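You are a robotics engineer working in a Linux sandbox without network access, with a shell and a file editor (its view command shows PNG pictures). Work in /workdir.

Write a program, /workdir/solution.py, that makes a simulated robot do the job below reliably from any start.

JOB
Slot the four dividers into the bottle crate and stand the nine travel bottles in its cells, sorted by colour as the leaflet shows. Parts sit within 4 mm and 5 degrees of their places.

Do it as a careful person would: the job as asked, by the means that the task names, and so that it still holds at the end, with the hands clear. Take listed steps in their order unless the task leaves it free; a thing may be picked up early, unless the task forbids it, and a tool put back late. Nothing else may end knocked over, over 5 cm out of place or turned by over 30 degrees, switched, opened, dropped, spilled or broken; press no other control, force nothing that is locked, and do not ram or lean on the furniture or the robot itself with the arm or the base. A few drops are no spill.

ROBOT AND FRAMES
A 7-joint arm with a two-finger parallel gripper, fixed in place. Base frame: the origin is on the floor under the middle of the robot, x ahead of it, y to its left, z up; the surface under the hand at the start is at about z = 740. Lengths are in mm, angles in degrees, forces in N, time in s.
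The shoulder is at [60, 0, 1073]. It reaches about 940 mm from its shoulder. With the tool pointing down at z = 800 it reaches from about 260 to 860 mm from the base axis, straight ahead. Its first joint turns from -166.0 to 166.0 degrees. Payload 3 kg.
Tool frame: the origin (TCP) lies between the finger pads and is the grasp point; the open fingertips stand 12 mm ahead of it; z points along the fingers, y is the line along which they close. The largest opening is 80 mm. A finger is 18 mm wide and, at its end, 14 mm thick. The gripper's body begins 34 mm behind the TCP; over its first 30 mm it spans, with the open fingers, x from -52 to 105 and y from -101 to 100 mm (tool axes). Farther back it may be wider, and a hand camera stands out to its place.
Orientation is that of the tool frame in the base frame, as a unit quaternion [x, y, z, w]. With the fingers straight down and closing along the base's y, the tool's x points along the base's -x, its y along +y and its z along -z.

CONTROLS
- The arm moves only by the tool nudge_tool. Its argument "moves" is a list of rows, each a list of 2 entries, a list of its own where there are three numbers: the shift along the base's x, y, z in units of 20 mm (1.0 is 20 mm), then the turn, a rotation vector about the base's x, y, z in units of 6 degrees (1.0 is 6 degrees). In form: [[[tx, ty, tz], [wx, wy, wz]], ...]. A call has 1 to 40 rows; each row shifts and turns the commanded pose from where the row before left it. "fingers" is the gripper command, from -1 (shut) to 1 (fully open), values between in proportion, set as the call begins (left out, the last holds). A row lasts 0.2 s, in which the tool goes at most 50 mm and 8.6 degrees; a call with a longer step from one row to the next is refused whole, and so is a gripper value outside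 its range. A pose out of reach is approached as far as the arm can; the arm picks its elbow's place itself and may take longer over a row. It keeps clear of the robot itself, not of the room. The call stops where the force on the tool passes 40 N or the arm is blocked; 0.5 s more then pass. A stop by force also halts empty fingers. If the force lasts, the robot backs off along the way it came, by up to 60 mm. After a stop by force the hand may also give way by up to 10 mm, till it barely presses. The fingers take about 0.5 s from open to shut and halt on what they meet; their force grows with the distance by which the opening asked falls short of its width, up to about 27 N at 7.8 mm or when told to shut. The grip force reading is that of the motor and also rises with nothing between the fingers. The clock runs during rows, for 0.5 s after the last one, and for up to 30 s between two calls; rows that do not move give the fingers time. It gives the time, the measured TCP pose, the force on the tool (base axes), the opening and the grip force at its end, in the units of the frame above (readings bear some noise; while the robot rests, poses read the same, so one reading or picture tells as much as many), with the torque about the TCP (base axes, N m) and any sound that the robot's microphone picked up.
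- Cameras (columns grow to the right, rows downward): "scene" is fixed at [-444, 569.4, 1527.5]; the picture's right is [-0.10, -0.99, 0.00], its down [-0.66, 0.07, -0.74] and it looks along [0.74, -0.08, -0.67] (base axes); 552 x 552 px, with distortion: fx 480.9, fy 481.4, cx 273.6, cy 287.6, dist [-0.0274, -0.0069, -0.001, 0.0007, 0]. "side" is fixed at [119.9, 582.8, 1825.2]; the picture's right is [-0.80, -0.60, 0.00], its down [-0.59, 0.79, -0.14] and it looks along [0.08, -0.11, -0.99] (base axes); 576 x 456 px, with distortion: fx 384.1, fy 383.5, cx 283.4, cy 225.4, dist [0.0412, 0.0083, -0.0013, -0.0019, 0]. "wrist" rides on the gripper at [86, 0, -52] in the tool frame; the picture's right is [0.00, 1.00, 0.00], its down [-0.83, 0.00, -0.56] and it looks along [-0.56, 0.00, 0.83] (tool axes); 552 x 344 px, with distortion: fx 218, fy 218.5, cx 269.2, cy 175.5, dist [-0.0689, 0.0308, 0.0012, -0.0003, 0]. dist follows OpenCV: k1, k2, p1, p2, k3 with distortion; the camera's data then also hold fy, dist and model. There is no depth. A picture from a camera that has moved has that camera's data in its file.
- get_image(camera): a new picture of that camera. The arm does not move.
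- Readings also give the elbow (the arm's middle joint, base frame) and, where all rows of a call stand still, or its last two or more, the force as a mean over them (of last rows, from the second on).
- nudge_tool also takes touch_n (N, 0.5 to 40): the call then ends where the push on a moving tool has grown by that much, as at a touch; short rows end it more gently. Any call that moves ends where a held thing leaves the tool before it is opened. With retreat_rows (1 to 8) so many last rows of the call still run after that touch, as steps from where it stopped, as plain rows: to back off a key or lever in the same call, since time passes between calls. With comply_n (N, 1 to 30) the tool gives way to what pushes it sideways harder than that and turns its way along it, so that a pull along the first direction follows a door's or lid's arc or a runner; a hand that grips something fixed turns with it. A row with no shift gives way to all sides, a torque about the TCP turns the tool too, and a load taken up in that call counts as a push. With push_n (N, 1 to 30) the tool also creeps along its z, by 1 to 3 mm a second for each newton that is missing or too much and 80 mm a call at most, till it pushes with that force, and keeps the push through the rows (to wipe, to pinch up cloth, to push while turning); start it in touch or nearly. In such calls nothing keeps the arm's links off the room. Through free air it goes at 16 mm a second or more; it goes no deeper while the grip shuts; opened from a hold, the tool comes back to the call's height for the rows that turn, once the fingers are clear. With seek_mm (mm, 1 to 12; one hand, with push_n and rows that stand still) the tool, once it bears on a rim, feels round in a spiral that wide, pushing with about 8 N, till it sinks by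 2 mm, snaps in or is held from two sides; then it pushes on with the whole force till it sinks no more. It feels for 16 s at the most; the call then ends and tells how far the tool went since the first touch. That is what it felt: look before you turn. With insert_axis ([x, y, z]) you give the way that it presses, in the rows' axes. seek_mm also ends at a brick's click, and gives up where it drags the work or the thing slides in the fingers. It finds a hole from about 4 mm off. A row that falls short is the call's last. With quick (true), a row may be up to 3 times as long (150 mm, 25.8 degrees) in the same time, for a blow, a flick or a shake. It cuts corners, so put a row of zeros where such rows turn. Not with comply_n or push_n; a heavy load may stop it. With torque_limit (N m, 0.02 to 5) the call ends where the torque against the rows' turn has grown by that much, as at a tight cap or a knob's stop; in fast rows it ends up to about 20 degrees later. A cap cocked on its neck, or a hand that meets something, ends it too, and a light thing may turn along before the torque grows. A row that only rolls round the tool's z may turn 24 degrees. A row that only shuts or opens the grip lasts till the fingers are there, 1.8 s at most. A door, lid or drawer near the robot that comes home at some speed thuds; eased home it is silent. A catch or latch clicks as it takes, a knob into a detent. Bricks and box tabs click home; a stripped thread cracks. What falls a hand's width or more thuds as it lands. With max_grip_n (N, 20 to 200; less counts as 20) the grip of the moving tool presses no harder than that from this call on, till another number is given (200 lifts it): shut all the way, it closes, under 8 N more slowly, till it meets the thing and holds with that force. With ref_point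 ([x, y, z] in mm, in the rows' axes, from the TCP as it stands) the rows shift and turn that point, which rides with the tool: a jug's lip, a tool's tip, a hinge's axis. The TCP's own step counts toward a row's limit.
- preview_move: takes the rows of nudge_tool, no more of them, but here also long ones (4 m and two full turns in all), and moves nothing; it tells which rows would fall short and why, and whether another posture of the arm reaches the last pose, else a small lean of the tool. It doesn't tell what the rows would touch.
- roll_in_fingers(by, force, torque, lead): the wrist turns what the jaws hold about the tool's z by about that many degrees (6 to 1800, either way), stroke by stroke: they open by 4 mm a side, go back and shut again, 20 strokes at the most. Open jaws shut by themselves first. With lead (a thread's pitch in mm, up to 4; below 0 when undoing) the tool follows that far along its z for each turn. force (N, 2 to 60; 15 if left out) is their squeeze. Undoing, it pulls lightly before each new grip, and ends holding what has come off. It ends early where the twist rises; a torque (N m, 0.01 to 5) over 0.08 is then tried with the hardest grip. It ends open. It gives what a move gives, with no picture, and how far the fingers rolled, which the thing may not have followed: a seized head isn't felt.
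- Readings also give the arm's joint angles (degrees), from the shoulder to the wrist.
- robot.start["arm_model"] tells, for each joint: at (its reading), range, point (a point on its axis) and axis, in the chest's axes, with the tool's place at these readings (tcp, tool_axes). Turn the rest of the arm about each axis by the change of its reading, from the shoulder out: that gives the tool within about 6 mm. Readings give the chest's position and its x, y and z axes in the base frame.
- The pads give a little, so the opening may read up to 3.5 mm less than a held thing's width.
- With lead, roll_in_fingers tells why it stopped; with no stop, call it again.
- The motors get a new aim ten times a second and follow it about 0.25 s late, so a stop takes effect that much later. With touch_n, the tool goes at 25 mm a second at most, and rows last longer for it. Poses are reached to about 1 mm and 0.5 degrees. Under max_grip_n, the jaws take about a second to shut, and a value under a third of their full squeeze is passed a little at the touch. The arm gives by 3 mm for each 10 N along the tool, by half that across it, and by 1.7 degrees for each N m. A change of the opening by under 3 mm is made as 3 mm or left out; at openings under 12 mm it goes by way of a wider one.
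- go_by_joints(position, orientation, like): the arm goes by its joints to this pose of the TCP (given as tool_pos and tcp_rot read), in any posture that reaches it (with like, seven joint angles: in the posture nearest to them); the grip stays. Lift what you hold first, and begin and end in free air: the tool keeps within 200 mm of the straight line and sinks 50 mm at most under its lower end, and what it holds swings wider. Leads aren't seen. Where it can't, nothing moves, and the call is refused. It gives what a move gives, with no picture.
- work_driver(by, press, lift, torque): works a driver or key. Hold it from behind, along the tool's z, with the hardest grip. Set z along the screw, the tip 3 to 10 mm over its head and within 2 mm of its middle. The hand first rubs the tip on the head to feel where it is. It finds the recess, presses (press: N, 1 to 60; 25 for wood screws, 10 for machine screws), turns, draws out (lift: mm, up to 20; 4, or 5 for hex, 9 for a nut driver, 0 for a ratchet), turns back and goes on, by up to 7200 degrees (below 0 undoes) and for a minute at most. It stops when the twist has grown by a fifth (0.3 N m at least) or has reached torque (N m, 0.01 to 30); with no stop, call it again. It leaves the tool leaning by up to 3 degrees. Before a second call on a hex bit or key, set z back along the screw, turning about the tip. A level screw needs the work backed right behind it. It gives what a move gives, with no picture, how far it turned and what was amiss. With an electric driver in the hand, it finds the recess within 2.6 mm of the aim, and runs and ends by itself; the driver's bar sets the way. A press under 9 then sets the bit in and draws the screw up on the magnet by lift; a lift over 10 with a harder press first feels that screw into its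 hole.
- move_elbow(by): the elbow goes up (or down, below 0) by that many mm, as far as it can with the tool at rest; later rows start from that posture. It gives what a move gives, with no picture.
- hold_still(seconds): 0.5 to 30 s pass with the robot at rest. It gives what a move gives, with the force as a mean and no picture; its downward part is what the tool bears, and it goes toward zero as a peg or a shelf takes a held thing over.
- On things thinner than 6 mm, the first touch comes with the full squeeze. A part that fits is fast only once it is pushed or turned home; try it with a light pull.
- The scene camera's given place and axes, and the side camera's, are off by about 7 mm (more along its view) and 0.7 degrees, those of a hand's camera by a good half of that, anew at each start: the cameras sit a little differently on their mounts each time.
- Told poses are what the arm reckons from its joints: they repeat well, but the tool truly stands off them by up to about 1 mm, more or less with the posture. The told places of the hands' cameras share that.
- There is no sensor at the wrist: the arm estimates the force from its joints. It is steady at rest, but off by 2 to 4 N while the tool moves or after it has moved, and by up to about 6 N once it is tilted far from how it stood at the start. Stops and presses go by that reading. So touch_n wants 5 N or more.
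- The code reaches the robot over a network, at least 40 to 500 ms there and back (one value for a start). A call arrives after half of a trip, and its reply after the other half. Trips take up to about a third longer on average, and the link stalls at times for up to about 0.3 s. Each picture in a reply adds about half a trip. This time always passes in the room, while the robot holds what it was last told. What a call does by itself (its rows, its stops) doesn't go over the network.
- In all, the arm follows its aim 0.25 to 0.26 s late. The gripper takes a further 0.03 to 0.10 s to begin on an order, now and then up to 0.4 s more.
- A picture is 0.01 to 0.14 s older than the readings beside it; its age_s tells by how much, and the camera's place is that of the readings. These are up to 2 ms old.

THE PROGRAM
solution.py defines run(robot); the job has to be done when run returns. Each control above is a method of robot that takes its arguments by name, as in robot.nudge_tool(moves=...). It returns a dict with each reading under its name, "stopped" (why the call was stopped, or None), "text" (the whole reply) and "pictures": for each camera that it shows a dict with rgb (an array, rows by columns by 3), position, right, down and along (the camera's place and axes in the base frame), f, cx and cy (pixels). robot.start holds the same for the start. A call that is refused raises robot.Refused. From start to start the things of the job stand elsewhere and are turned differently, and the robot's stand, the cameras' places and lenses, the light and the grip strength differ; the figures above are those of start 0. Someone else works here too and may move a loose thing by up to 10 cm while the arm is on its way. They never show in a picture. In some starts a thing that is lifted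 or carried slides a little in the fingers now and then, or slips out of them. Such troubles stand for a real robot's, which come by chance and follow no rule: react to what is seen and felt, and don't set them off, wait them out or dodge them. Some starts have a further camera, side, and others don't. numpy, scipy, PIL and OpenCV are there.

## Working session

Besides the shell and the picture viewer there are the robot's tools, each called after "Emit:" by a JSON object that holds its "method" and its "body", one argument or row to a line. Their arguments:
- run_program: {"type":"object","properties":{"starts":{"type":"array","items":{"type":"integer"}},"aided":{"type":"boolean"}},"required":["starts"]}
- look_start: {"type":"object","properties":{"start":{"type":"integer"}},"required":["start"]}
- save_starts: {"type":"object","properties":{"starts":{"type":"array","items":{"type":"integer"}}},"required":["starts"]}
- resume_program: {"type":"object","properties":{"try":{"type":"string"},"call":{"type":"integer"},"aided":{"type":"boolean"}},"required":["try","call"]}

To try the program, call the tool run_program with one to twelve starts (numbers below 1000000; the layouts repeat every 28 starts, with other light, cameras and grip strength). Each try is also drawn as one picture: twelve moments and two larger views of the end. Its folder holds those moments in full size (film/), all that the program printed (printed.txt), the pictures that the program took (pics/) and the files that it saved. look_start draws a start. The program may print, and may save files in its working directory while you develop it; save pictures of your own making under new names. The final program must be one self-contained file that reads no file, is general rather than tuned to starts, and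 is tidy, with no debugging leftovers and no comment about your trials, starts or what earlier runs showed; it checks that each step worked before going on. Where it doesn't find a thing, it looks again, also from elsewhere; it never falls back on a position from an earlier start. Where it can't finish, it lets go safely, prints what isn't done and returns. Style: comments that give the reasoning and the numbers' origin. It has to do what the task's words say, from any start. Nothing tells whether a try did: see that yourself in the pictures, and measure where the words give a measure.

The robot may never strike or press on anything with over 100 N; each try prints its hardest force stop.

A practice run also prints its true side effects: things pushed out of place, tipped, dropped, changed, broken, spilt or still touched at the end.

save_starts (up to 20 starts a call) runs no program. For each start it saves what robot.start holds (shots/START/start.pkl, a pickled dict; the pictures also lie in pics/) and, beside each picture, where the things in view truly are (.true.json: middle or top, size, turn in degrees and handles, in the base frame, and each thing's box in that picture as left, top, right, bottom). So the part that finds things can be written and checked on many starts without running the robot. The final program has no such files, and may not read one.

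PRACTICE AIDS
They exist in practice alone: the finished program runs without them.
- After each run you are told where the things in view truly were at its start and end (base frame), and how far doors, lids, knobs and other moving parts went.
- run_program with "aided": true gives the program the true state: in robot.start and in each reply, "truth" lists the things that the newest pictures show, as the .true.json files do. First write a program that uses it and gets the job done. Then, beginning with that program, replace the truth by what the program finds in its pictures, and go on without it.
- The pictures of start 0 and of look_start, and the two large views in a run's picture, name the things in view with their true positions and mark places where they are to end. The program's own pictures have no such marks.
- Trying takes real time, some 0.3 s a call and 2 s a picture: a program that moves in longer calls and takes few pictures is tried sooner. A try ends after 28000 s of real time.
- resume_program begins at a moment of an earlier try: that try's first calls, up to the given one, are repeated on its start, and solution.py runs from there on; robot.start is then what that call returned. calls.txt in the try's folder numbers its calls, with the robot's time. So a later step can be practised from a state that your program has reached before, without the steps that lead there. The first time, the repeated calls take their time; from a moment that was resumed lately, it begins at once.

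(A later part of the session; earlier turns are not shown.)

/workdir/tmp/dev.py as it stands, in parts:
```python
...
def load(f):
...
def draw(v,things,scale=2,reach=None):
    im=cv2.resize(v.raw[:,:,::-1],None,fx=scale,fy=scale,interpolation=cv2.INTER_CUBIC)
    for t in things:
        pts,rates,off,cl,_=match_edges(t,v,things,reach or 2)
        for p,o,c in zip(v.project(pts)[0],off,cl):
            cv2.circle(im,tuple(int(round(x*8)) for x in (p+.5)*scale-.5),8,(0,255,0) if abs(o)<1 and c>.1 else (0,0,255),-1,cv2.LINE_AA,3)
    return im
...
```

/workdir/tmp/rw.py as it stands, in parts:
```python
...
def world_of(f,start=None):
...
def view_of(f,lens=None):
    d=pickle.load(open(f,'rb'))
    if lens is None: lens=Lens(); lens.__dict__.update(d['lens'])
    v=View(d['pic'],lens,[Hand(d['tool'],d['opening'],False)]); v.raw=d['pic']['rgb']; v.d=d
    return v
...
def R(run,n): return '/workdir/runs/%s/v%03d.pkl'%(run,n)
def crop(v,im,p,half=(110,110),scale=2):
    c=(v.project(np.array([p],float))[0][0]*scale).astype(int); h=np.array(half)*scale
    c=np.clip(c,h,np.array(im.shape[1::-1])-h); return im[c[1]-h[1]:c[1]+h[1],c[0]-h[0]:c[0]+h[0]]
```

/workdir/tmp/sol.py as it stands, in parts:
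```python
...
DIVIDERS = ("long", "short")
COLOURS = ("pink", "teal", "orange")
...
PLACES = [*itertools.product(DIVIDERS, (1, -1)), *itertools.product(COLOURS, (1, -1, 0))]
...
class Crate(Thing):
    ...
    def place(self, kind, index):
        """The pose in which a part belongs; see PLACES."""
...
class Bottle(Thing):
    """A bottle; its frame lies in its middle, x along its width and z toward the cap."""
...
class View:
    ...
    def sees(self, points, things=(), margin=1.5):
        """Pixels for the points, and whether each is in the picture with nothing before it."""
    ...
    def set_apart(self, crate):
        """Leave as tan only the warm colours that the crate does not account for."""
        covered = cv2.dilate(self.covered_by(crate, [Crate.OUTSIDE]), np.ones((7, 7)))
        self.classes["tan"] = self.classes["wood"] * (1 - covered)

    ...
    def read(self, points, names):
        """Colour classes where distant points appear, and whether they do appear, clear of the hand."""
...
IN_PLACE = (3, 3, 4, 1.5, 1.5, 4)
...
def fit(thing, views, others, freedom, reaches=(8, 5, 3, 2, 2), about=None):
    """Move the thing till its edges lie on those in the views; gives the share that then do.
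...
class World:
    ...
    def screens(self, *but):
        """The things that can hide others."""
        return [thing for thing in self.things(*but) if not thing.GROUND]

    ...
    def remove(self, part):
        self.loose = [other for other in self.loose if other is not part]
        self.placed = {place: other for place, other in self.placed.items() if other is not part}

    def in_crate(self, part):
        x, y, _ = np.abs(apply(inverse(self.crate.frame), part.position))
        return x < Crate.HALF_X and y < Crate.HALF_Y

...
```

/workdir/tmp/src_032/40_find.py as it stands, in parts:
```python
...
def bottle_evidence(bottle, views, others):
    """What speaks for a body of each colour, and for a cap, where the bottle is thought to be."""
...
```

```bash
cd /workdir && grep -n "^def bottle_evidence" -B12 -A48 src/40_find.py; grep -A14 "surveyed to v87" runs/032_start501/trace.txt | cut -c1-180; cd tmp; python3 - <<'E'
from rw import *
run='032_start501'; w,d=world_of(R(run,87)); V=[view_of(R(run,i),w.lens) for i in range(75,87)]
for v in V: v.set_apart(w.crate)
p=[p for p in [*w.loose,*w.placed.values()] if isinstance(p,Bottle) and w.in_crate(p)][0]; w.remove(p)
for pl in PLACES[4:]:
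    b=Bottle(w.crate.place(*pl),'pink'); e=bottle_evidence(b,V,w.screens()); s=fit(b,V,w.screens(),IN_PLACE,(6,4,3,2))
    print(pl,{k:round(float(x),2) for k,x in e.items()},round(s,2),round(float(bottle_evidence(b,V,w.screens())['cap']),2),(b.position-w.crate.place(*pl)[:3,3]).round(1))
c=p.position; vs=sorted([v for v in V if v.sees(c[None])[1][0]],key=lambda v:np.linalg.norm(v.eye-c))[:6]
row=[crop(v,draw(v,[p]),c,(75,65)) for v in vs]; row+=[row[0]*0]*(6-len(row)); cv2.imwrite('a.png',np.vstack([np.hstack(row[:3]),np.hstack(row[3:])]))
E
```

```text
156-# against it, but less so where a bottle can look like it: teal at a glancing angle like the
157-# table, and the orange bottles' white label like a board.
158-EVIDENCE = {"pink": {"pink": 1.2, "table": -1.5, "board": -1.5, "wood": -0.7},
159-            "teal": {"teal": 2.0, "table": -0.5, "board": -1.5, "wood": -0.7},
160-            "orange": {"orange": 1.5, "tan": 1.5, "wood": -0.5, "table": -1.5, "board": -0.7},
161-            "cap": {"neutral": 1.0, "table": -1.0, "board": -1.0, "wood": -1.0, "pink": -0.5, "teal": -0.5}}
162-
163-
164-def evidence(shares, name):
165-    return sum(weight * shares[seen] for seen, weight in EVIDENCE[name].items())
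166-
167-
168:def bottle_evidence(bottle, views, others):
169-    """What speaks for a body of each colour, and for a cap, where the bottle is thought to be."""
170-    screens = [other for other in others if other is not bottle]
171-    trunk = bottle.at(bottle.frame @ shift(z=Bottle.SHOULDER - Bottle.HALF))   # it may hide its own cap
172-    body = poll(views, apply(bottle.frame, BODY_POINTS), CLASSES, screens)
173-    cap = poll(views, apply(bottle.frame, CAP_POINTS), CLASSES, screens + [trunk])
174-    return {name: evidence(cap if name == "cap" else body, name).mean() for name in EVIDENCE}
175-
176-
177-def bottle_quality(bottle, share, views, others):
178-    """From 0 to 1, given the share of its edges that fit.
179-
180-    A cap takes on some colour from what is near it, so it only has to be no ground.
181-    """
182-    seen = bottle_evidence(bottle, views, others)
183-    return share * np.sqrt(ramp(seen[bottle.colour], 0, 0.6)) * ramp(seen["cap"], -0.5, 0.1)
184-
185-
186-def is_borne(bottle, table, others):
187-    """Whether a bottle reaches down to the table or a board, or else lies on the crate."""
188-    skin = bottle.skin
189-    bearers = [other for other in others if isinstance(other, (Crate, Divider))]
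190-    return (-6 < skin[:, 2].min() - table.height < Board.HEIGHT + 8
191-            or any(-6 < bearer.distance(skin).min() < 6 for bearer in bearers))
192-
193-
194-def best_bottle(views, guesses, colour, table, others, freedom=NEARBY):
195-    """Fit a bottle from the guessed poses in turn; gives the best one's quality and that bottle."""
196-    best = (0.0, None)
197-    for frame in guesses:
198-        bottle = Bottle(frame, colour)
199-        share = fit(bottle, views, others, freedom, (6, 4, 3, 2, 2))
200-        middle = apply(bottle.frame, lattice([0], [0], (-40, -20, 0, 20, 40)))
201-        if is_borne(bottle, table, others) and all(other.distance(middle).min() > 3 for other in others):
202-            best = max(best, (bottle_quality(bottle, share, views, others), bottle), key=itemgetter(0))
203-        if best[0] > 0.8:
204-            break
205-    return best
206-
207-
208-def find_standing_bottles(views, table, wanted, others):
209-    """Bottles that stand on the table, on a board or in the crate, found by their white caps."""
210-    plan, middle = Plan(table.low, table.high, 4.0), table.height + Board.HEIGHT / 2 + Bottle.HALF
211-    caps = evidence(plan.poll(views, middle + Bottle.HALF - 10, CLASSES, others), "cap")
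212-    layers = [(caps, band(21, 11, -30, 0)), (-0.5 * caps, band(26, 15, 6, 22))]
213-    found = []
214-    for score, x, y, yaw in plan.match(layers, 60, np.arange(0, 180, 15), count=18, apart=30):
215-        guess = Bottle(upright(x, y, middle, yaw), None)
216-        seen = bottle_evidence(guess, views, others + found)
 363  535 c280 surveyed to v87 {} [12. 34. 56. 78.] table 739.4 boards 2 True [('pink', 91)]
 363  535 c280 MOVE ('pink', 1) pink [295. 461. 815.] tilt 0 grip [ 0.  0. 44.] w 30 open 48 lean 0/0 -> ('pink', 1) [308. 561. 815.] tilt 0 d0
 367  552 c283 PRINT Looking again: a pink bottle is no longer where it was.
 367  552 c283 survey from v88
 392  583 c308 surveyed to v100 {} [12. 34. 56. 78.] table 739.4 boards 2 True [('pink', 91)]
 392  583 c308 MOVE ('pink', 1) pink [295. 460. 815.] tilt 0 grip [ 0.  0. 44.] w 30 open 48 lean 0/0 -> ('pink', 1) [308. 561. 815.] tilt 0 d0
 396  601 c312    fit v100 0.44 d [ 4.5 -6.  -0.1  0.   0.   7. ] pink@[294.3 453.1 814.9] tilt0.0 err[-284.4  -17.4    0.8] yaw1.3 ttilt0
 396  601 c312    fit v100 0.52 d [-0.5  0.  -0.   0.  -0.   0.6] pink@[293.9 453.4 814.9] tilt0.0 err[-285.   -14.5    0.9] yaw1.9 ttilt0
 399  610 c315 PRINT Looking again: a pink bottle is no longer where it was.
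 399  610 c315 survey from v102
 427  643 c341 surveyed to v114 {} [12. 34. 56. 78.] table 739.4 boards 2 True [('pink', 91)]
 427  643 c341 MOVE ('pink', 1) pink [295. 461. 815.] tilt 0 grip [ 0.  0. 44.] w 52 open 70 lean 0/0 -> ('pink', 1) [308. 561. 815.] tilt 0 d0
 432  660 c345    fit v114 0.35 d [ -8.2  -2.7  -0.   -0.   -0.  -12.5] pink@[287.2 464.9 814.9] tilt0.0 err[-275.8 -111.7    0.9] yaw-18.3 ttilt0
 432  660 c345    fit v114 0.41 d [-1.4 -1.1 -0.   0.  -0.  -3. ] pink@[285.5 465.5 814.9] tilt0.0 err[-271. -127.    1.] yaw-21.3 ttilt0
 432  660 c345 PRINT Looking again: the pink bottle is no longer where it was.
('pink', 1) {'pink': -0.73, 'teal': -0.58, 'orange': -0.54, 'cap': -0.85} 0.23 -0.81 [-1.4  0.7 -4.2]
('pink', -1) {'pink': -0.57, 'teal': -0.53, 'orange': -0.38, 'cap': -0.43} 0.38 -0.37 [ 0.3  0.2 -3.4]
('pink', 0) {'pink': -0.5, 'teal': -0.47, 'orange': -0.33, 'cap': -0.62} 0.33 -0.66 [-2.2  1.3 -2.8]
('teal', 1) {'pink': -0.59, 'teal': -0.5, 'orange': -0.42, 'cap': -0.55} 0.28 -0.57 [ 0.5  0.3 -4.3]
('teal', -1) {'pink': -0.31, 'teal': -0.3, 'orange': -0.19, 'cap': 0.53} 0.4 0.57 [ 0.7 -0.4 -1.6]
('teal', 0) {'pink': -0.3, 'teal': -0.3, 'orange': -0.18, 'cap': -0.02} 0.43 -0.02 [ 0.  -0.7 -0.7]
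('orange', 1) {'pink': -0.71, 'teal': -0.59, 'orange': -0.52, 'cap': -0.55} 0.37 -0.59 [ 1.  -0.3 -3.2]
('orange', -1) {'pink': -0.35, 'teal': -0.34, 'orange': -0.23, 'cap': 0.45} 0.42 0.49 [-0.7 -1.4 -1.7]
('orange', 0) {'pink': -0.39, 'teal': -0.38, 'orange': -0.26, 'cap': -0.13} 0.4 -0.14 [-0.1 -1.  -1.9]
```

View /workdir/tmp/a.png

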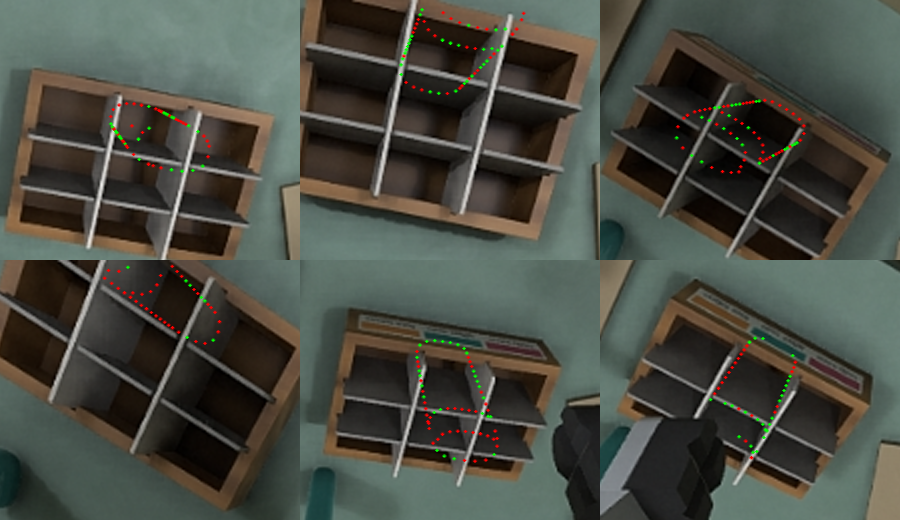

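```bash
cd /workdir/tmp && cat > a35.py <<'E'
import os; os.environ['OMP_NUM_THREADS']=os.environ['OPENBLAS_NUM_THREADS']='1'
from rw import *
import re
out=[]
for f in sorted(glob.glob('/workdir/runs/0[23]*/trace.txt'))[int(sys.argv[1])::2]:
    run=f.split('/')[-2]; t=open(f).read()
    S=[(int(a),int(b)) for a,b in re.findall(r"survey from v(\d+)(?:(?!survey from).)*?surveyed to v(\d+)",t,re.S)]; k=0
    for a,b in S:
        try: w,d=world_of(R(run,b))
        except Exception: continue
        if sum(pl[0] in DIVIDERS for pl in w.placed)<4 or k>=3: continue
        k+=1
        V=[view_of(R(run,i),w.lens) for i in range(a,min(b,a+15))]
        for v in V: v.set_apart(w.crate)
        T=[t for v in V for t in v.d['truth'] if 'bottle' in t['name'] and 'crate' not in t['name']]
        for pl in PLACES[4:]:
            fr=w.crate.place(*pl); real=[t for t in T if np.linalg.norm(fr[:3,3]-t['centre'])<8]
            own=[p for p in [*w.loose,*w.placed.values()] if np.linalg.norm(p.position-fr[:3,3])<10]
            col=real[0]['name'].split()[0] if real else None
            bt=Bottle(fr,col or 'pink'); s=fit(bt,V,w.screens(*own),IN_PLACE,(6,4,3,2)); e=bottle_evidence(bt,V,w.screens(*own))
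            out.append((run,b,pl,col,s,e['cap'],e[col] if col else max(e[c] for c in COLOURS)))
pickle.dump(out,open('a35_%s.pkl'%sys.argv[1],'wb'))
E
(timeout 550 python3 a35.py 0 &); timeout 550 python3 a35.py 1; sleep 20; python3 - <<'E'
import pickle,numpy as np,time,os
while not os.path.exists('a35_0.pkl'): time.sleep(3)
O=pickle.load(open('a35_0.pkl','rb'))+pickle.load(open('a35_1.pkl','rb'))
for c in ('pink','teal','orange',None):
    A=np.array([o[4:] for o in O if o[3]==c]); print(c,len(A),np.percentile(A,[0,2,10,50,90,98,100],axis=0).T.round(2).tolist())
print([(o[0],o[1],o[2],np.round(o[4:],2).tolist()) for o in O if not o[3] and o[5]>0.3 and o[4]>0.3])
print([(o[0],o[1],o[2],np.round(o[4:],2).tolist()) for o in O if o[3] and (o[4]<0.55 or o[6]<0)])
E
```

```text
pink 67 [[0.64, 0.66, 0.71, 0.85, 0.91, 0.92, 0.94], [0.76, 0.77, 0.8, 0.96, 0.97, 0.97, 0.97], [0.07, 0.1, 0.23, 0.44, 0.56, 0.59, 0.6]]
teal 32 [[0.68, 0.68, 0.72, 0.82, 0.9, 0.95, 0.96], [0.77, 0.8, 0.92, 0.96, 0.97, 0.97, 0.97], [-0.05, -0.04, -0.03, 0.25, 0.45, 0.52, 0.53]]
orange 14 [[0.63, 0.63, 0.64, 0.77, 0.83, 0.89, 0.91], [0.77, 0.81, 0.91, 0.95, 0.96, 0.96, 0.96], [-0.1, -0.1, -0.09, -0.04, 0.04, 0.09, 0.11]]
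None 166 [[0.17, 0.2, 0.28, 0.39, 0.48, 0.62, 0.71], [-0.94, -0.84, -0.66, -0.17, 0.36, 0.5, 0.61], [-0.55, -0.51, -0.49, -0.28, -0.19, -0.16, -0.06]]
[('022_start316', 88, ('teal', -1), [0.38, 0.36, -0.23]), ('023_start330', 73, ('teal', -1), [0.41, 0.4, -0.2]), ('023_start330', 118, ('teal', -1), [0.43, 0.32, -0.19]), ('025_start339', 119, ('teal', -1), [0.41, 0.37, -0.21]), ('025_start339', 136, ('teal', -1), [0.41, 0.33, -0.2]), ('025_start357', 100, ('teal', -1), [0.44, 0.35, -0.2]), ('032_start485', 104, ('orange', -1), [0.71, 0.31, -0.27]), ('032_start485', 104, ('orange', 0), [0.51, 0.49, -0.17]), ('032_start485', 135, ('orange', 0), [0.57, 0.5, -0.19]), ('032_start485', 177, ('orange', -1), [0.44, 0.43, -0.24]), ('032_start501', 87, ('teal', -1), [0.4, 0.57, -0.2]), ('032_start501', 87, ('orange', -1), [0.4, 0.45, -0.24]), ('032_start501', 100, ('teal', -1), [0.41, 0.61, -0.22]), ('032_start501', 100, ('orange', -1), [0.39, 0.49, -0.24]), ('032_start501', 114, ('teal', -1), [0.42, 0.58, -0.21]), ('032_start501', 114, ('orange', -1), [0.4, 0.49, -0.24]), ('022_start317', 106, ('teal', -1), [0.54, 0.38, -0.22]), ('022_start317', 106, ('orange', -1), [0.42, 0.36, -0.27]), ('022_start323', 90, ('teal', 0), [0.45, 0.3, -0.17]), ('025_start344', 87, ('teal', -1), [0.42, 0.35, -0.25]), ('025_start356', 173, ('teal', -1), [0.46, 0.51, -0.2]), ('025_start356', 215, ('teal', -1), [0.41, 0.36, -0.06]), ('025_start356', 244, ('teal', -1), [0.41, 0.37, -0.07]), ('032_start476', 116, ('teal', -1), [0.47, 0.43, -0.2]), ('032_start476', 146, ('teal', -1), [0.51, 0.3, -0.2])]
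[('022_start316', 162, ('teal', 1), [0.7, 0.77, -0.05]), ('022_start316', 162, ('orange', 1), [0.63, 0.77, -0.04]), ('022_start316', 162, ('orange', -1), [0.69, 0.93, -0.07]), ('022_start319', 162, ('teal', 0), [0.8, 0.96, -0.03]), ('022_start319', 162, ('orange', 1), [0.79, 0.95, -0.1]), ('022_start319', 162, ('orange', -1), [0.78, 0.96, -0.01]), ('022_start319', 162, ('orange', 0), [0.76, 0.96, -0.04]), ('022_start319', 187, ('teal', 0), [0.79, 0.96, -0.03]), ('022_start319', 187, ('orange', 1), [0.83, 0.95, -0.09]), ('022_start319', 187, ('orange', -1), [0.78, 0.96, -0.02]), ('022_start319', 187, ('orange', 0), [0.79, 0.96, -0.04]), ('022_start325', 124, ('teal', 1), [0.68, 0.82, -0.03]), ('022_start325', 124, ('orange', -1), [0.64, 0.94, -0.07]), ('025_start339', 243, ('orange', -1), [0.76, 0.95, -0.04]), ('025_start353', 131, ('orange', -1), [0.91, 0.94, -0.09])]
```

```bash
cd /workdir && awk '/ c(29[0-9]|3[0-9][0-9]|4[0-4][0-9]) /' runs/032_start485/trace.txt | grep -v "crate@" | cut -c1-190 | head -60; echo; awk '/ c(8[5-9]|9[0-9]|11[0-3]) /' runs/032_start476/trace.txt | grep -v "crate@" | cut -c1-190
```

```text
 373  505 c290    fit v82 0.89 d [-0.   0.5 -0.1  0.   0.7 -1. ] pink@[178.5 507.6 814.1] tilt0.7 err[ 0.8 -0.  -0.9] yaw0.8 ttilt0
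 373  505 c290    fit v82 0.87 d [-0.6  0.5  0.   0.  -0.  -1.7] pink@[178.3 507.9 814.2] tilt0.0 err[-1.1  0.1 -0.8] yaw0.2 ttilt0
 373  505 c290    CELL ('pink', -1) (-0.6,0.5) yaw -1.7 true(-1.2,0.4) yaw -2.0
 374  505 c290 MOVE ('pink', 0) pink [637. 331. 805.] tilt 0 grip [ 0.  0. 44.] w 52 open 70 lean 0/0 -> ('pink', 0) [207. 535. 815.] tilt 0 d0
 376  511 c294    fit v83 0.93 d [ 0.8 -0.7 -0.1  0.  -0.1 -0.3] pink@[637.3 331.8 805.1] tilt0.1 err[ 1.9  0.3 -0.9] yaw0.2 ttilt0
 376  511 c294    fit v83 0.93 d [ 0.1  0.  -0.1  0.  -0.1  0.1] pink@[637.3 331.8 805.1] tilt0.3 err[ 1.9  0.3 -0.9] yaw0.3 ttilt0
 378  519 c297    fit v84 0.86 d [-0.   0.  -0.1 -0.1 -0.1 -0.4] pink@[637.3 331.7 805.1] tilt0.1 err[ 1.8  0.3 -0.9] yaw-0.2 ttilt0
 378  519 c297    fit v84 0.81 d [ 0.   0.  -0.1 -0.1  0.1  0.1] pink@[637.3 331.7 805. ] tilt0.2 err[ 1.8  0.4 -1. ] yaw-0.1 ttilt0
 380  525 c300    grip 48.6 [ 1.  -1.3  0.4]
 386  534 c304    held v85 0.89/1 d [-0.   0.9  0.1 -0.1  0.  -0.3] pink@[ 205.7  535.7 1013.8] tilt0.3 err[-1.4 -0.4 -1.2] yaw-0.5 ttilt0
 390  541 c308    held v86 0.88/43 d [-6.3  0.2 -6.7 -0.1  7.3  0.1] pink@[207.7 536.3 897.9] tilt7.2 err[-1.1 -0.   6. ] yaw-0.4 ttilt0
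 392  544 c310    held v87 0.84/1 d [-0.3 -0.1 -0.  -0.  -0.   0.4] pink@[206.8 536.3 889.6] tilt0.1 err[-1.8  0.   5.6] yaw-0.5 ttilt7
 393  545 c311    ! nudge_tool stopped in row 1: TOUCH [] [204.3, 532.4, 926.6] [0.9, 0.2, 1.6] [-0.01, 0.12, -0.02] 48.6
 394  545 c312    held v88 0.84/1 d [ 0.1  0.   0.  -0.  -0.   0.1] pink@[207.1 536.7 889.3] tilt0.1 err[-1.2 -0.1  5.3] yaw-0.7 ttilt7
 395  547 c315    held v89 0.85/2 d [ 0.2  0.   0.  -0.  -0.   0.2] pink@[207.  535.3 890.4] tilt0.4 err[-1.6  0.2  6.4] yaw-1.2 ttilt8
 396  548 c316    ! nudge_tool stopped in row 1: TOUCH [] [204.4, 531.6, 926.9] [0.2, 0.3, 0.8] [0.02, -0.03, -0.03] 48.6
 397  548 c317    held v90 0.82/2 d [ 0.4  0.1  0.  -0.  -0.   0.4] pink@[207.1 535.7 889.5] tilt0.5 err[-1.8 -0.8  6.5] yaw-1.5 ttilt8
 399  550 c320    held v91 0.85/8 d [-0.5  0.  -0.  -0.  -0.   0. ] pink@[209.2 534.7 889.8] tilt0.2 err[-1.1 -0.1  5.7] yaw-1.1 ttilt7
 399  552 c321    ! nudge_tool stopped in row 1: TOUCH [] [206.6, 531.1, 926.8] [0.2, 0.1, 2.4] [-0.04, -0.09, -0.03] 48.6
 400  552 c322    held v92 0.86/28 d [ 0.1  0.1  0.  -0.  -0.   0.6] pink@[209.2 535.6 889.4] tilt0.3 err[-1.1 -0.1  5.4] yaw-1.7 ttilt7
 403  554 c325    held v93 0.82/2 d [ 0.6 -0.3  0.   0.  -0.  -0.2] pink@[204.5 537.5 890.7] tilt0.1 err[-1.4 -0.7  5.7] yaw-1.3 ttilt7
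 403  556 c326    ! nudge_tool stopped in row 1: TOUCH [] [202.5, 534.1, 926.5] [-1.5, 3.2, 2.0] [-0.23, -0.17, -0.14] 48.6
 404  556 c327    held v94 0.85/2 d [-0.7  0.  -0.  -0.  -0.  -0.1] pink@[205.4 538.5 889.2] tilt0.2 err[-0.8 -0.1  6.2] yaw-1.7 ttilt7
 406  558 c330    held v95 0.87/1 d [ 0.3 -0.2  0.   0.  -0.   0.1] pink@[209.  537.1 890.6] tilt0.4 err[-1.4  0.1  5.6] yaw-1.4 ttilt7
 407  559 c331    ! nudge_tool stopped in row 1: TOUCH [] [206.7, 534.0, 927.3] [1.3, -0.6, 1.0] [0.05, 0.1, -0.01] 48.6
 407  559 c332    held v96 0.84/1 d [-0.1  0.3 -0.  -0.  -0.   0. ] pink@[209.4 538.2 889.9] tilt0.1 err[-1.3  0.5  5.9] yaw-1.3 ttilt7
 409  561 c335    held v97 0.83/1 d [ 0.2 -0.1  0.  -0.  -0.   0. ] pink@[205.3 534.3 890. ] tilt0.4 err[-1.4  0.3  6. ] yaw-2.3 ttilt7
 409  563 c336    ! nudge_tool stopped in row 1: TOUCH [] [203.0, 530.7, 926.6] [-0.1, -0.3, 0.7] [0.1, -0.1, 0.1] 48.6
 410  563 c337    held v98 0.86/1 d [ 0.2 -0.   0.  -0.  -0.  -0.2] pink@[205.4 534.7 889.2] tilt0.2 err[-1.6 -0.6  6.2] yaw-1.2 ttilt7
 411  564 c338 PRINT Looking again: the pink bottle did not go down into its place.
 411  564 c338 survey from v99
 434  574 c349 surveyed to v104 {} [13. 35. 57. 79.] table 738.7 boards 2 True []
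 440  588 c351    held v104 0.91/43 d [ 1.3  0.1 -7.9  0.3 -6.9 -0.8] pink@[ 208.6  538.  1029.5] tilt7.0 err[-1.5  0.9 20.6] yaw-0.2 ttilt10
 445  597 c355    held v105 0.85/1 d [-0.2 -0.2 -0.   0.   0.  -0.3] pink@[207.8 536.6 889.9] tilt0.1 err[-1.2  1.  19.9] yaw0.0 ttilt3
 447  600 c356    ! nudge_tool stopped in row 2: TOUCH [] [205.9, 534.2, 865.6] [-1.0, 0.9, -0.2] [-0.17, -0.16, 0.1] 48.5
 447  600 c357    held v106 0.80/8 d [-0.2 -0.1 -0.   0.   0.  -0.2] pink@[207.6 537.2 836. ] tilt0.2 err[-1.1  1.9 20. ] yaw0.2 ttilt2
 450  603 c360    held v107 0.85/1 d [-0.1  0.2 -0.  -0.   0.  -0.5] pink@[207.3 536.1 890.1] tilt0.3 err[-1.4  1.8 20.1] yaw0.1 ttilt3
 452  607 c361    ! nudge_tool stopped in row 2: TOUCH [] [205.0, 532.9, 865.4] [0.5, -1.2, 1.4] [0.05, 0.11, -0.03] 48.5
 453  607 c362    held v108 0.93/52 d [-14.7  -0.1   9.8  -0.    8.    0.3] pink@[214.4 543.7 826. ] tilt7.9 err[-1.7 12.  11.7] yaw-0.2 ttilt1
 458  611 c365    held v109 0.89/70 d [18.3  0.2 15.   0.2 -7.4 -0.1] pink@[201.4 526.1 875.3] tilt7.4 err[-1.2 -0.1 -2.7] yaw0.1 ttilt9
 460  615 c367    held v110 0.82/1 d [ 0.3  0.1  0.1  0.  -0.  -0.1] pink@[209.2 533.6 891.1] tilt0.1 err[-0.9 -0.2 -1.9] yaw0.4 ttilt2
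 465  625 c374    fit v112 0.90 d [ 3.4  2.5 -0.7 -0.1  0.7  0.6] pink@[211.1 535.8 813.5] tilt0.7 err[-1.9  0.7 -1.5] yaw0.5 ttilt0
 465  625 c374    fit v112 0.89 d [ 3.6  2.6 -0.1  0.   0.1  0. ] pink@[211.3 535.3 814.1] tilt0.1 err[-1.4  0.5 -0.9] yaw-0.1 ttilt0
 465  625 c374    CELL ('pink', 0) (3.6,2.6) yaw 0.0 true(3.0,2.8) yaw 0.0
 466  625 c374 MOVE ('pink', 0) pink [211. 535. 814.] tilt 0 grip [ 0.  0. 44.] w 52 open 70 lean 0/0 -> ('pink', 0) [207. 536. 815.] tilt 0 d0
 467  627 c377    fit v113 0.92 d [-0.1  0.1  0.   0.1  0.1  0.6] pink@[211.3 535.4 814.2] tilt0.3 err[-1.5  0.6 -0.9] yaw0.5 ttilt0
 467  627 c377    fit v113 0.92 d [-0.1  0.1  0.   0.1  0.1 -0.2] pink@[211.3 535.5 814.2] tilt0.4 err[-1.6  0.6 -0.8] yaw0.4 ttilt0
 469  635 c380    fit v114 0.89 d [ 3.5  2.8 -0.2  0.1  0.2  0. ] pink@[211.4 535.6 814. ] tilt0.2 err[-1.5  0.7 -1. ] yaw-0.1 ttilt0
 469  635 c380    fit v114 0.89 d [ 0.   0.2 -0.2 -0.   0.   0.2] pink@[211.6 535.7 813.8] tilt0.3 err[-1.5  0.9 -1.2] yaw0.1 ttilt0
 471  640 c383    grip 48.6 [ 0.2 -1.6 -0.5]
 474  645 c387    held v115 0.90/1 d [ 0.5  1.1 -0.3 -0.   0.1 -1.6] pink@[ 205.7  536.3 1013.6] tilt0.1 err[-1.8  0.1 -1.4] yaw1.6 ttilt0
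 480  652 c391    held v116 0.89/43 d [-6.2 -0.3 -7.2  0.1  7.4  0.6] pink@[207.3 535.8 897.8] tilt7.3 err[-1.  -0.8  6.8] yaw1.0 ttilt0
 482  655 c393    held v117 0.80/2 d [ 0.7  0.4  0.  -0.1 -0.   0.7] pink@[206.2 535.5 889.9] tilt0.2 err[-1.6 -0.9  5.9] yaw0.5 ttilt7
 483  656 c394    ! nudge_tool stopped in row 1: TOUCH [] [204.6, 532.5, 926.9] [-0.8, 0.0, 1.5] [0.0, -0.18, 0.05] 48.6
 483  656 c395    held v118 0.84/1 d [-0.  -0.1 -0.  -0.  -0.   0.7] pink@[206.8 536.2 889.9] tilt0.2 err[-1.  -0.8  5.9] yaw-0.2 ttilt7
 485  659 c398    held v119 0.81/8 d [-0.4 -0.  -0.  -0.  -0.   0.7] pink@[207.5 536.4 890.2] tilt0.3 err[-1.3 -0.8  6.2] yaw-0.9 ttilt8
 486  660 c399    ! nudge_tool stopped in row 1: TOUCH [] [204.8, 533.2, 926.9] [0.4, -0.3, 2.4] [0.05, 0.02, -0.03] 48.6
 486  660 c400    held v120 0.85/1 d [ 0.  -0.3 -0.   0.  -0.   0.2] pink@[207.7 537.  890. ] tilt0.4 err[-1.6 -0.2  6. ] yaw-1.2 ttilt8
 488  662 c403    held v121 0.82/2 d [ 0.1  0.2  0.  -0.  -0.   0.1] pink@[208.8 534.  890.8] tilt0.3 err[-1.6 -0.2  5.8] yaw-1.3 ttilt7
 489  663 c404    ! nudge_tool stopped in row 1: TOUCH [] [206.6, 530.8, 926.8] [0.5, 0.9, 1.1] [-0.05, 0.01, -0.05] 48.6

 118  137 c87    fit v29 0.78 d [ 1.3 -0.6  0.   0.1 -0.  -0.2] long@[ 93.8 828.6 783.1] tilt0.1 err[-0.6  1.3  0.1] yaw-0.8 ttilt0
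 118  137 c87    fit v29 0.77 d [-0.   0.   0.  -0.1 -0.   0. ] long@[ 93.8 828.6 783.1] tilt0.0 err[-0.7  1.2  0.1] yaw-0.8 ttilt0
 121  147 c90    fit v30 0.92 d [ 0.1  0.1  0.   0.1 -0.   0.2] long@[ 93.6 828.6 783.1] tilt0.1 err[-0.5  1.4  0.1] yaw-0.5 ttilt0
 121  147 c90    fit v30 0.98 d [ 0.  0. -0. -0. -0.  0.] long@[ 93.6 828.6 783.1] tilt0.1 err[-0.5  1.4  0.1] yaw-0.5 ttilt0
 124  152 c93    grip 2.5 [-0.3 -0.9  1.7]
 130  159 c97    held v31 0.80/76 d [ 0.6  0.9  0.  -0.   0.  -0.1] long@[ 236.   475.1 1046.6] tilt0.1 err[24.8  0.9 64.6] yaw-0.3 ttilt49
 135  168 c99    ! nudge_tool stopped in row 4: TOUCH [] [265.6, 449.1, 918.9] [-1.1, -0.7, 0.8] [0.02, -0.11, 0.04] 2.3
 135  168 c99 PRINT Looking again: the long divider met something on its way down.
 135  168 c99 survey from v32
 148  184 c113    ! go_by_joints the held thing left the tool [] [216.8, 645.0, 1070.5] [-2.5, -2.9, -0.5] [0.29, -0.24, 0.13] 0.0
 148  184 c113 PRINT Looking again: the part slipped out of the fingers.
 148  184 c113 survey from v36
```

```bash
cd /workdir/tmp && grep -n "look_at_held" -A16 harness.py | head -40; python3 - <<'E'
from rw import *
ims=[]
for run,n in (('032_start485',85),('032_start485',86),('032_start476',31),('032_start476',23)):
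    v=view_of(R(run,n)); print(v.d.keys()); ims.append(v.raw[:,:,::-1])
cv2.imwrite('a.png',np.vstack([np.hstack(ims[:2]),np.hstack(ims[2:])]))
E
```

```text
64:    wrapm(Scout,'look_at_held',lb,la); S['shares']=[]
65-    wrapm(G['Room'],'shortcut',after=lambda s,r,*a:log('   shortcut',r and len(r)))
66-    def fin(a,r,reply,target):
67-        if not r and not reply['stopped']: log('   SHORT',G['gap_between'](a.tool,target),reply['joint angles'],reply['text'][:400].replace('\n',' | '))
68-    wrapm(Arm,'finish',after=fin)
69-    wrapm(Arm,'grip',after=lambda a,r:log('   grip',a.opening,a.force))
70-    wrapm(Arm,'set_fingers',after=lambda a,r,o:None)
71-    def am(w,r,place,views):
72-        F=w.crate.place(*place); T=[t for t in S['truth'] if 'travel' in t['name']]; C=[t for t in S['truth'] if 'crate' in t['name']]; e=''
73-        if T and C:
74-            t=min(T,key=lambda t:np.linalg.norm(F[:3,3]-t['centre'])); Fc=G['upright'](*C[0]['centre'],C[0]['yaw']+(0 if abs(G['wrap'](C[0]['yaw']-G['heading'](F[:3,0])))<90 else 180))
75-            p=G['apply'](G['inverse'](Fc),t['centre']); e='true(%.1f,%.1f) yaw %.1f'%(G['wrap'](p[0],61),G['wrap'](p[1],40),G['wrap'](t['yaw']-C[0]['yaw'],180))
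76-        d=G['inverse'](F)@r; log('   CELL',place,'(%.1f,%.1f) yaw %.1f'%(d[0,3],d[1,3],G['heading'](d[:3,0])),e)
77-    wrapm(World,'measure',after=am)
78-    run0=G['run']; pr=print
79-    def myprint(*a): S['quiet']=False; S['shares']=[]; log('PRINT',*a)
80-    G['print']=myprint
dict_keys(['pic', 'tool', 'opening', 'truth', 'lens', 'things', 'table', 'held'])
dict_keys(['pic', 'tool', 'opening', 'truth', 'lens', 'things', 'table', 'held'])
dict_keys(['pic', 'tool', 'opening', 'truth', 'lens', 'things', 'table', 'held'])
dict_keys(['pic', 'tool', 'opening', 'truth', 'lens', 'things', 'table', 'held'])
```

View /workdir/tmp/a.png

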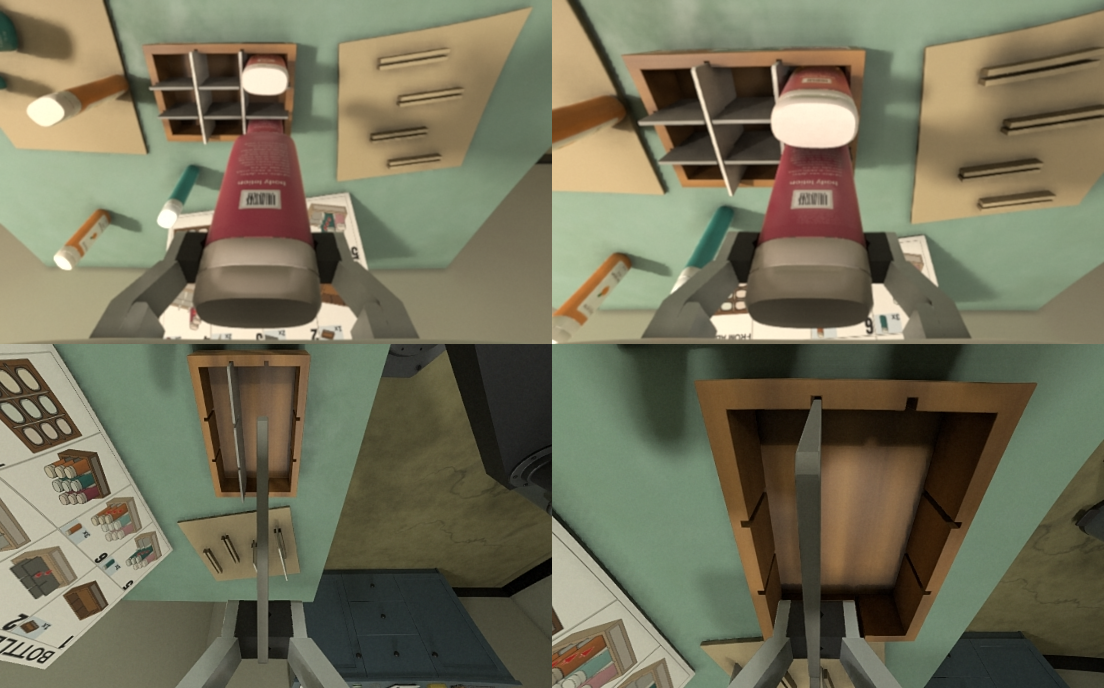

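```bash
cd /workdir && ls src tmp | head -100 && wc -l src/*.py
```

```text
src:
00_head.py
10_geom.py
20_shapes.py
30_view.py
35_fit.py
40_find.py
50_arm.py
60_plan.py
70_world.py
75_scout.py
80_job.py

tmp:
INJECT.off
__pycache__
a.png
a1.py
a10.py
a11.py
a12.py
a13.py
a14.py
a15.py
a16.py
a17.py
a18.py
a19.py
a2.py
a20.py
a21.py
a22.py
a23.py
a24.py
a25.py
a3.py
a30.py
a31.py
a32.py
a33.py
a34.py
a35.py
a35_0.pkl
a35_1.pkl
a4.py
a5.py
a6.py
a7.py
a8.py
a9.py
b.png
b1.py
b2.py
cols.py
cols2.py
crop.py
dev.py
devtail.py
e1.py
e2.py
e3.py
e4.py
e40.py
e41.py
e5.py
e6.py
ed.py
final_015.py
final_026.py
grid.py
harness.py
inhand.py
ins.py
mc.py
mc0.txt
mc1.txt
mc_2.png
mc_40.png
mc_48.png
mc_58.png
mc_76.png
mont.py
o1
o1.txt
o2
o2.txt
plan.py
prep.py
psim.py
pv.py
q1.png
q1.py
q2.py
q3.py
q4.py
q5.py
q6.py
run5.sh
rw.py
sc0.png
    39 src/00_head.py
    85 src/10_geom.py
   338 src/20_shapes.py
   160 src/30_view.py
   110 src/35_fit.py
   353 src/40_find.py
   160 src/50_arm.py
   470 src/60_plan.py
   211 src/70_world.py
   160 src/75_scout.py
   344 src/80_job.py
  2430 total
```

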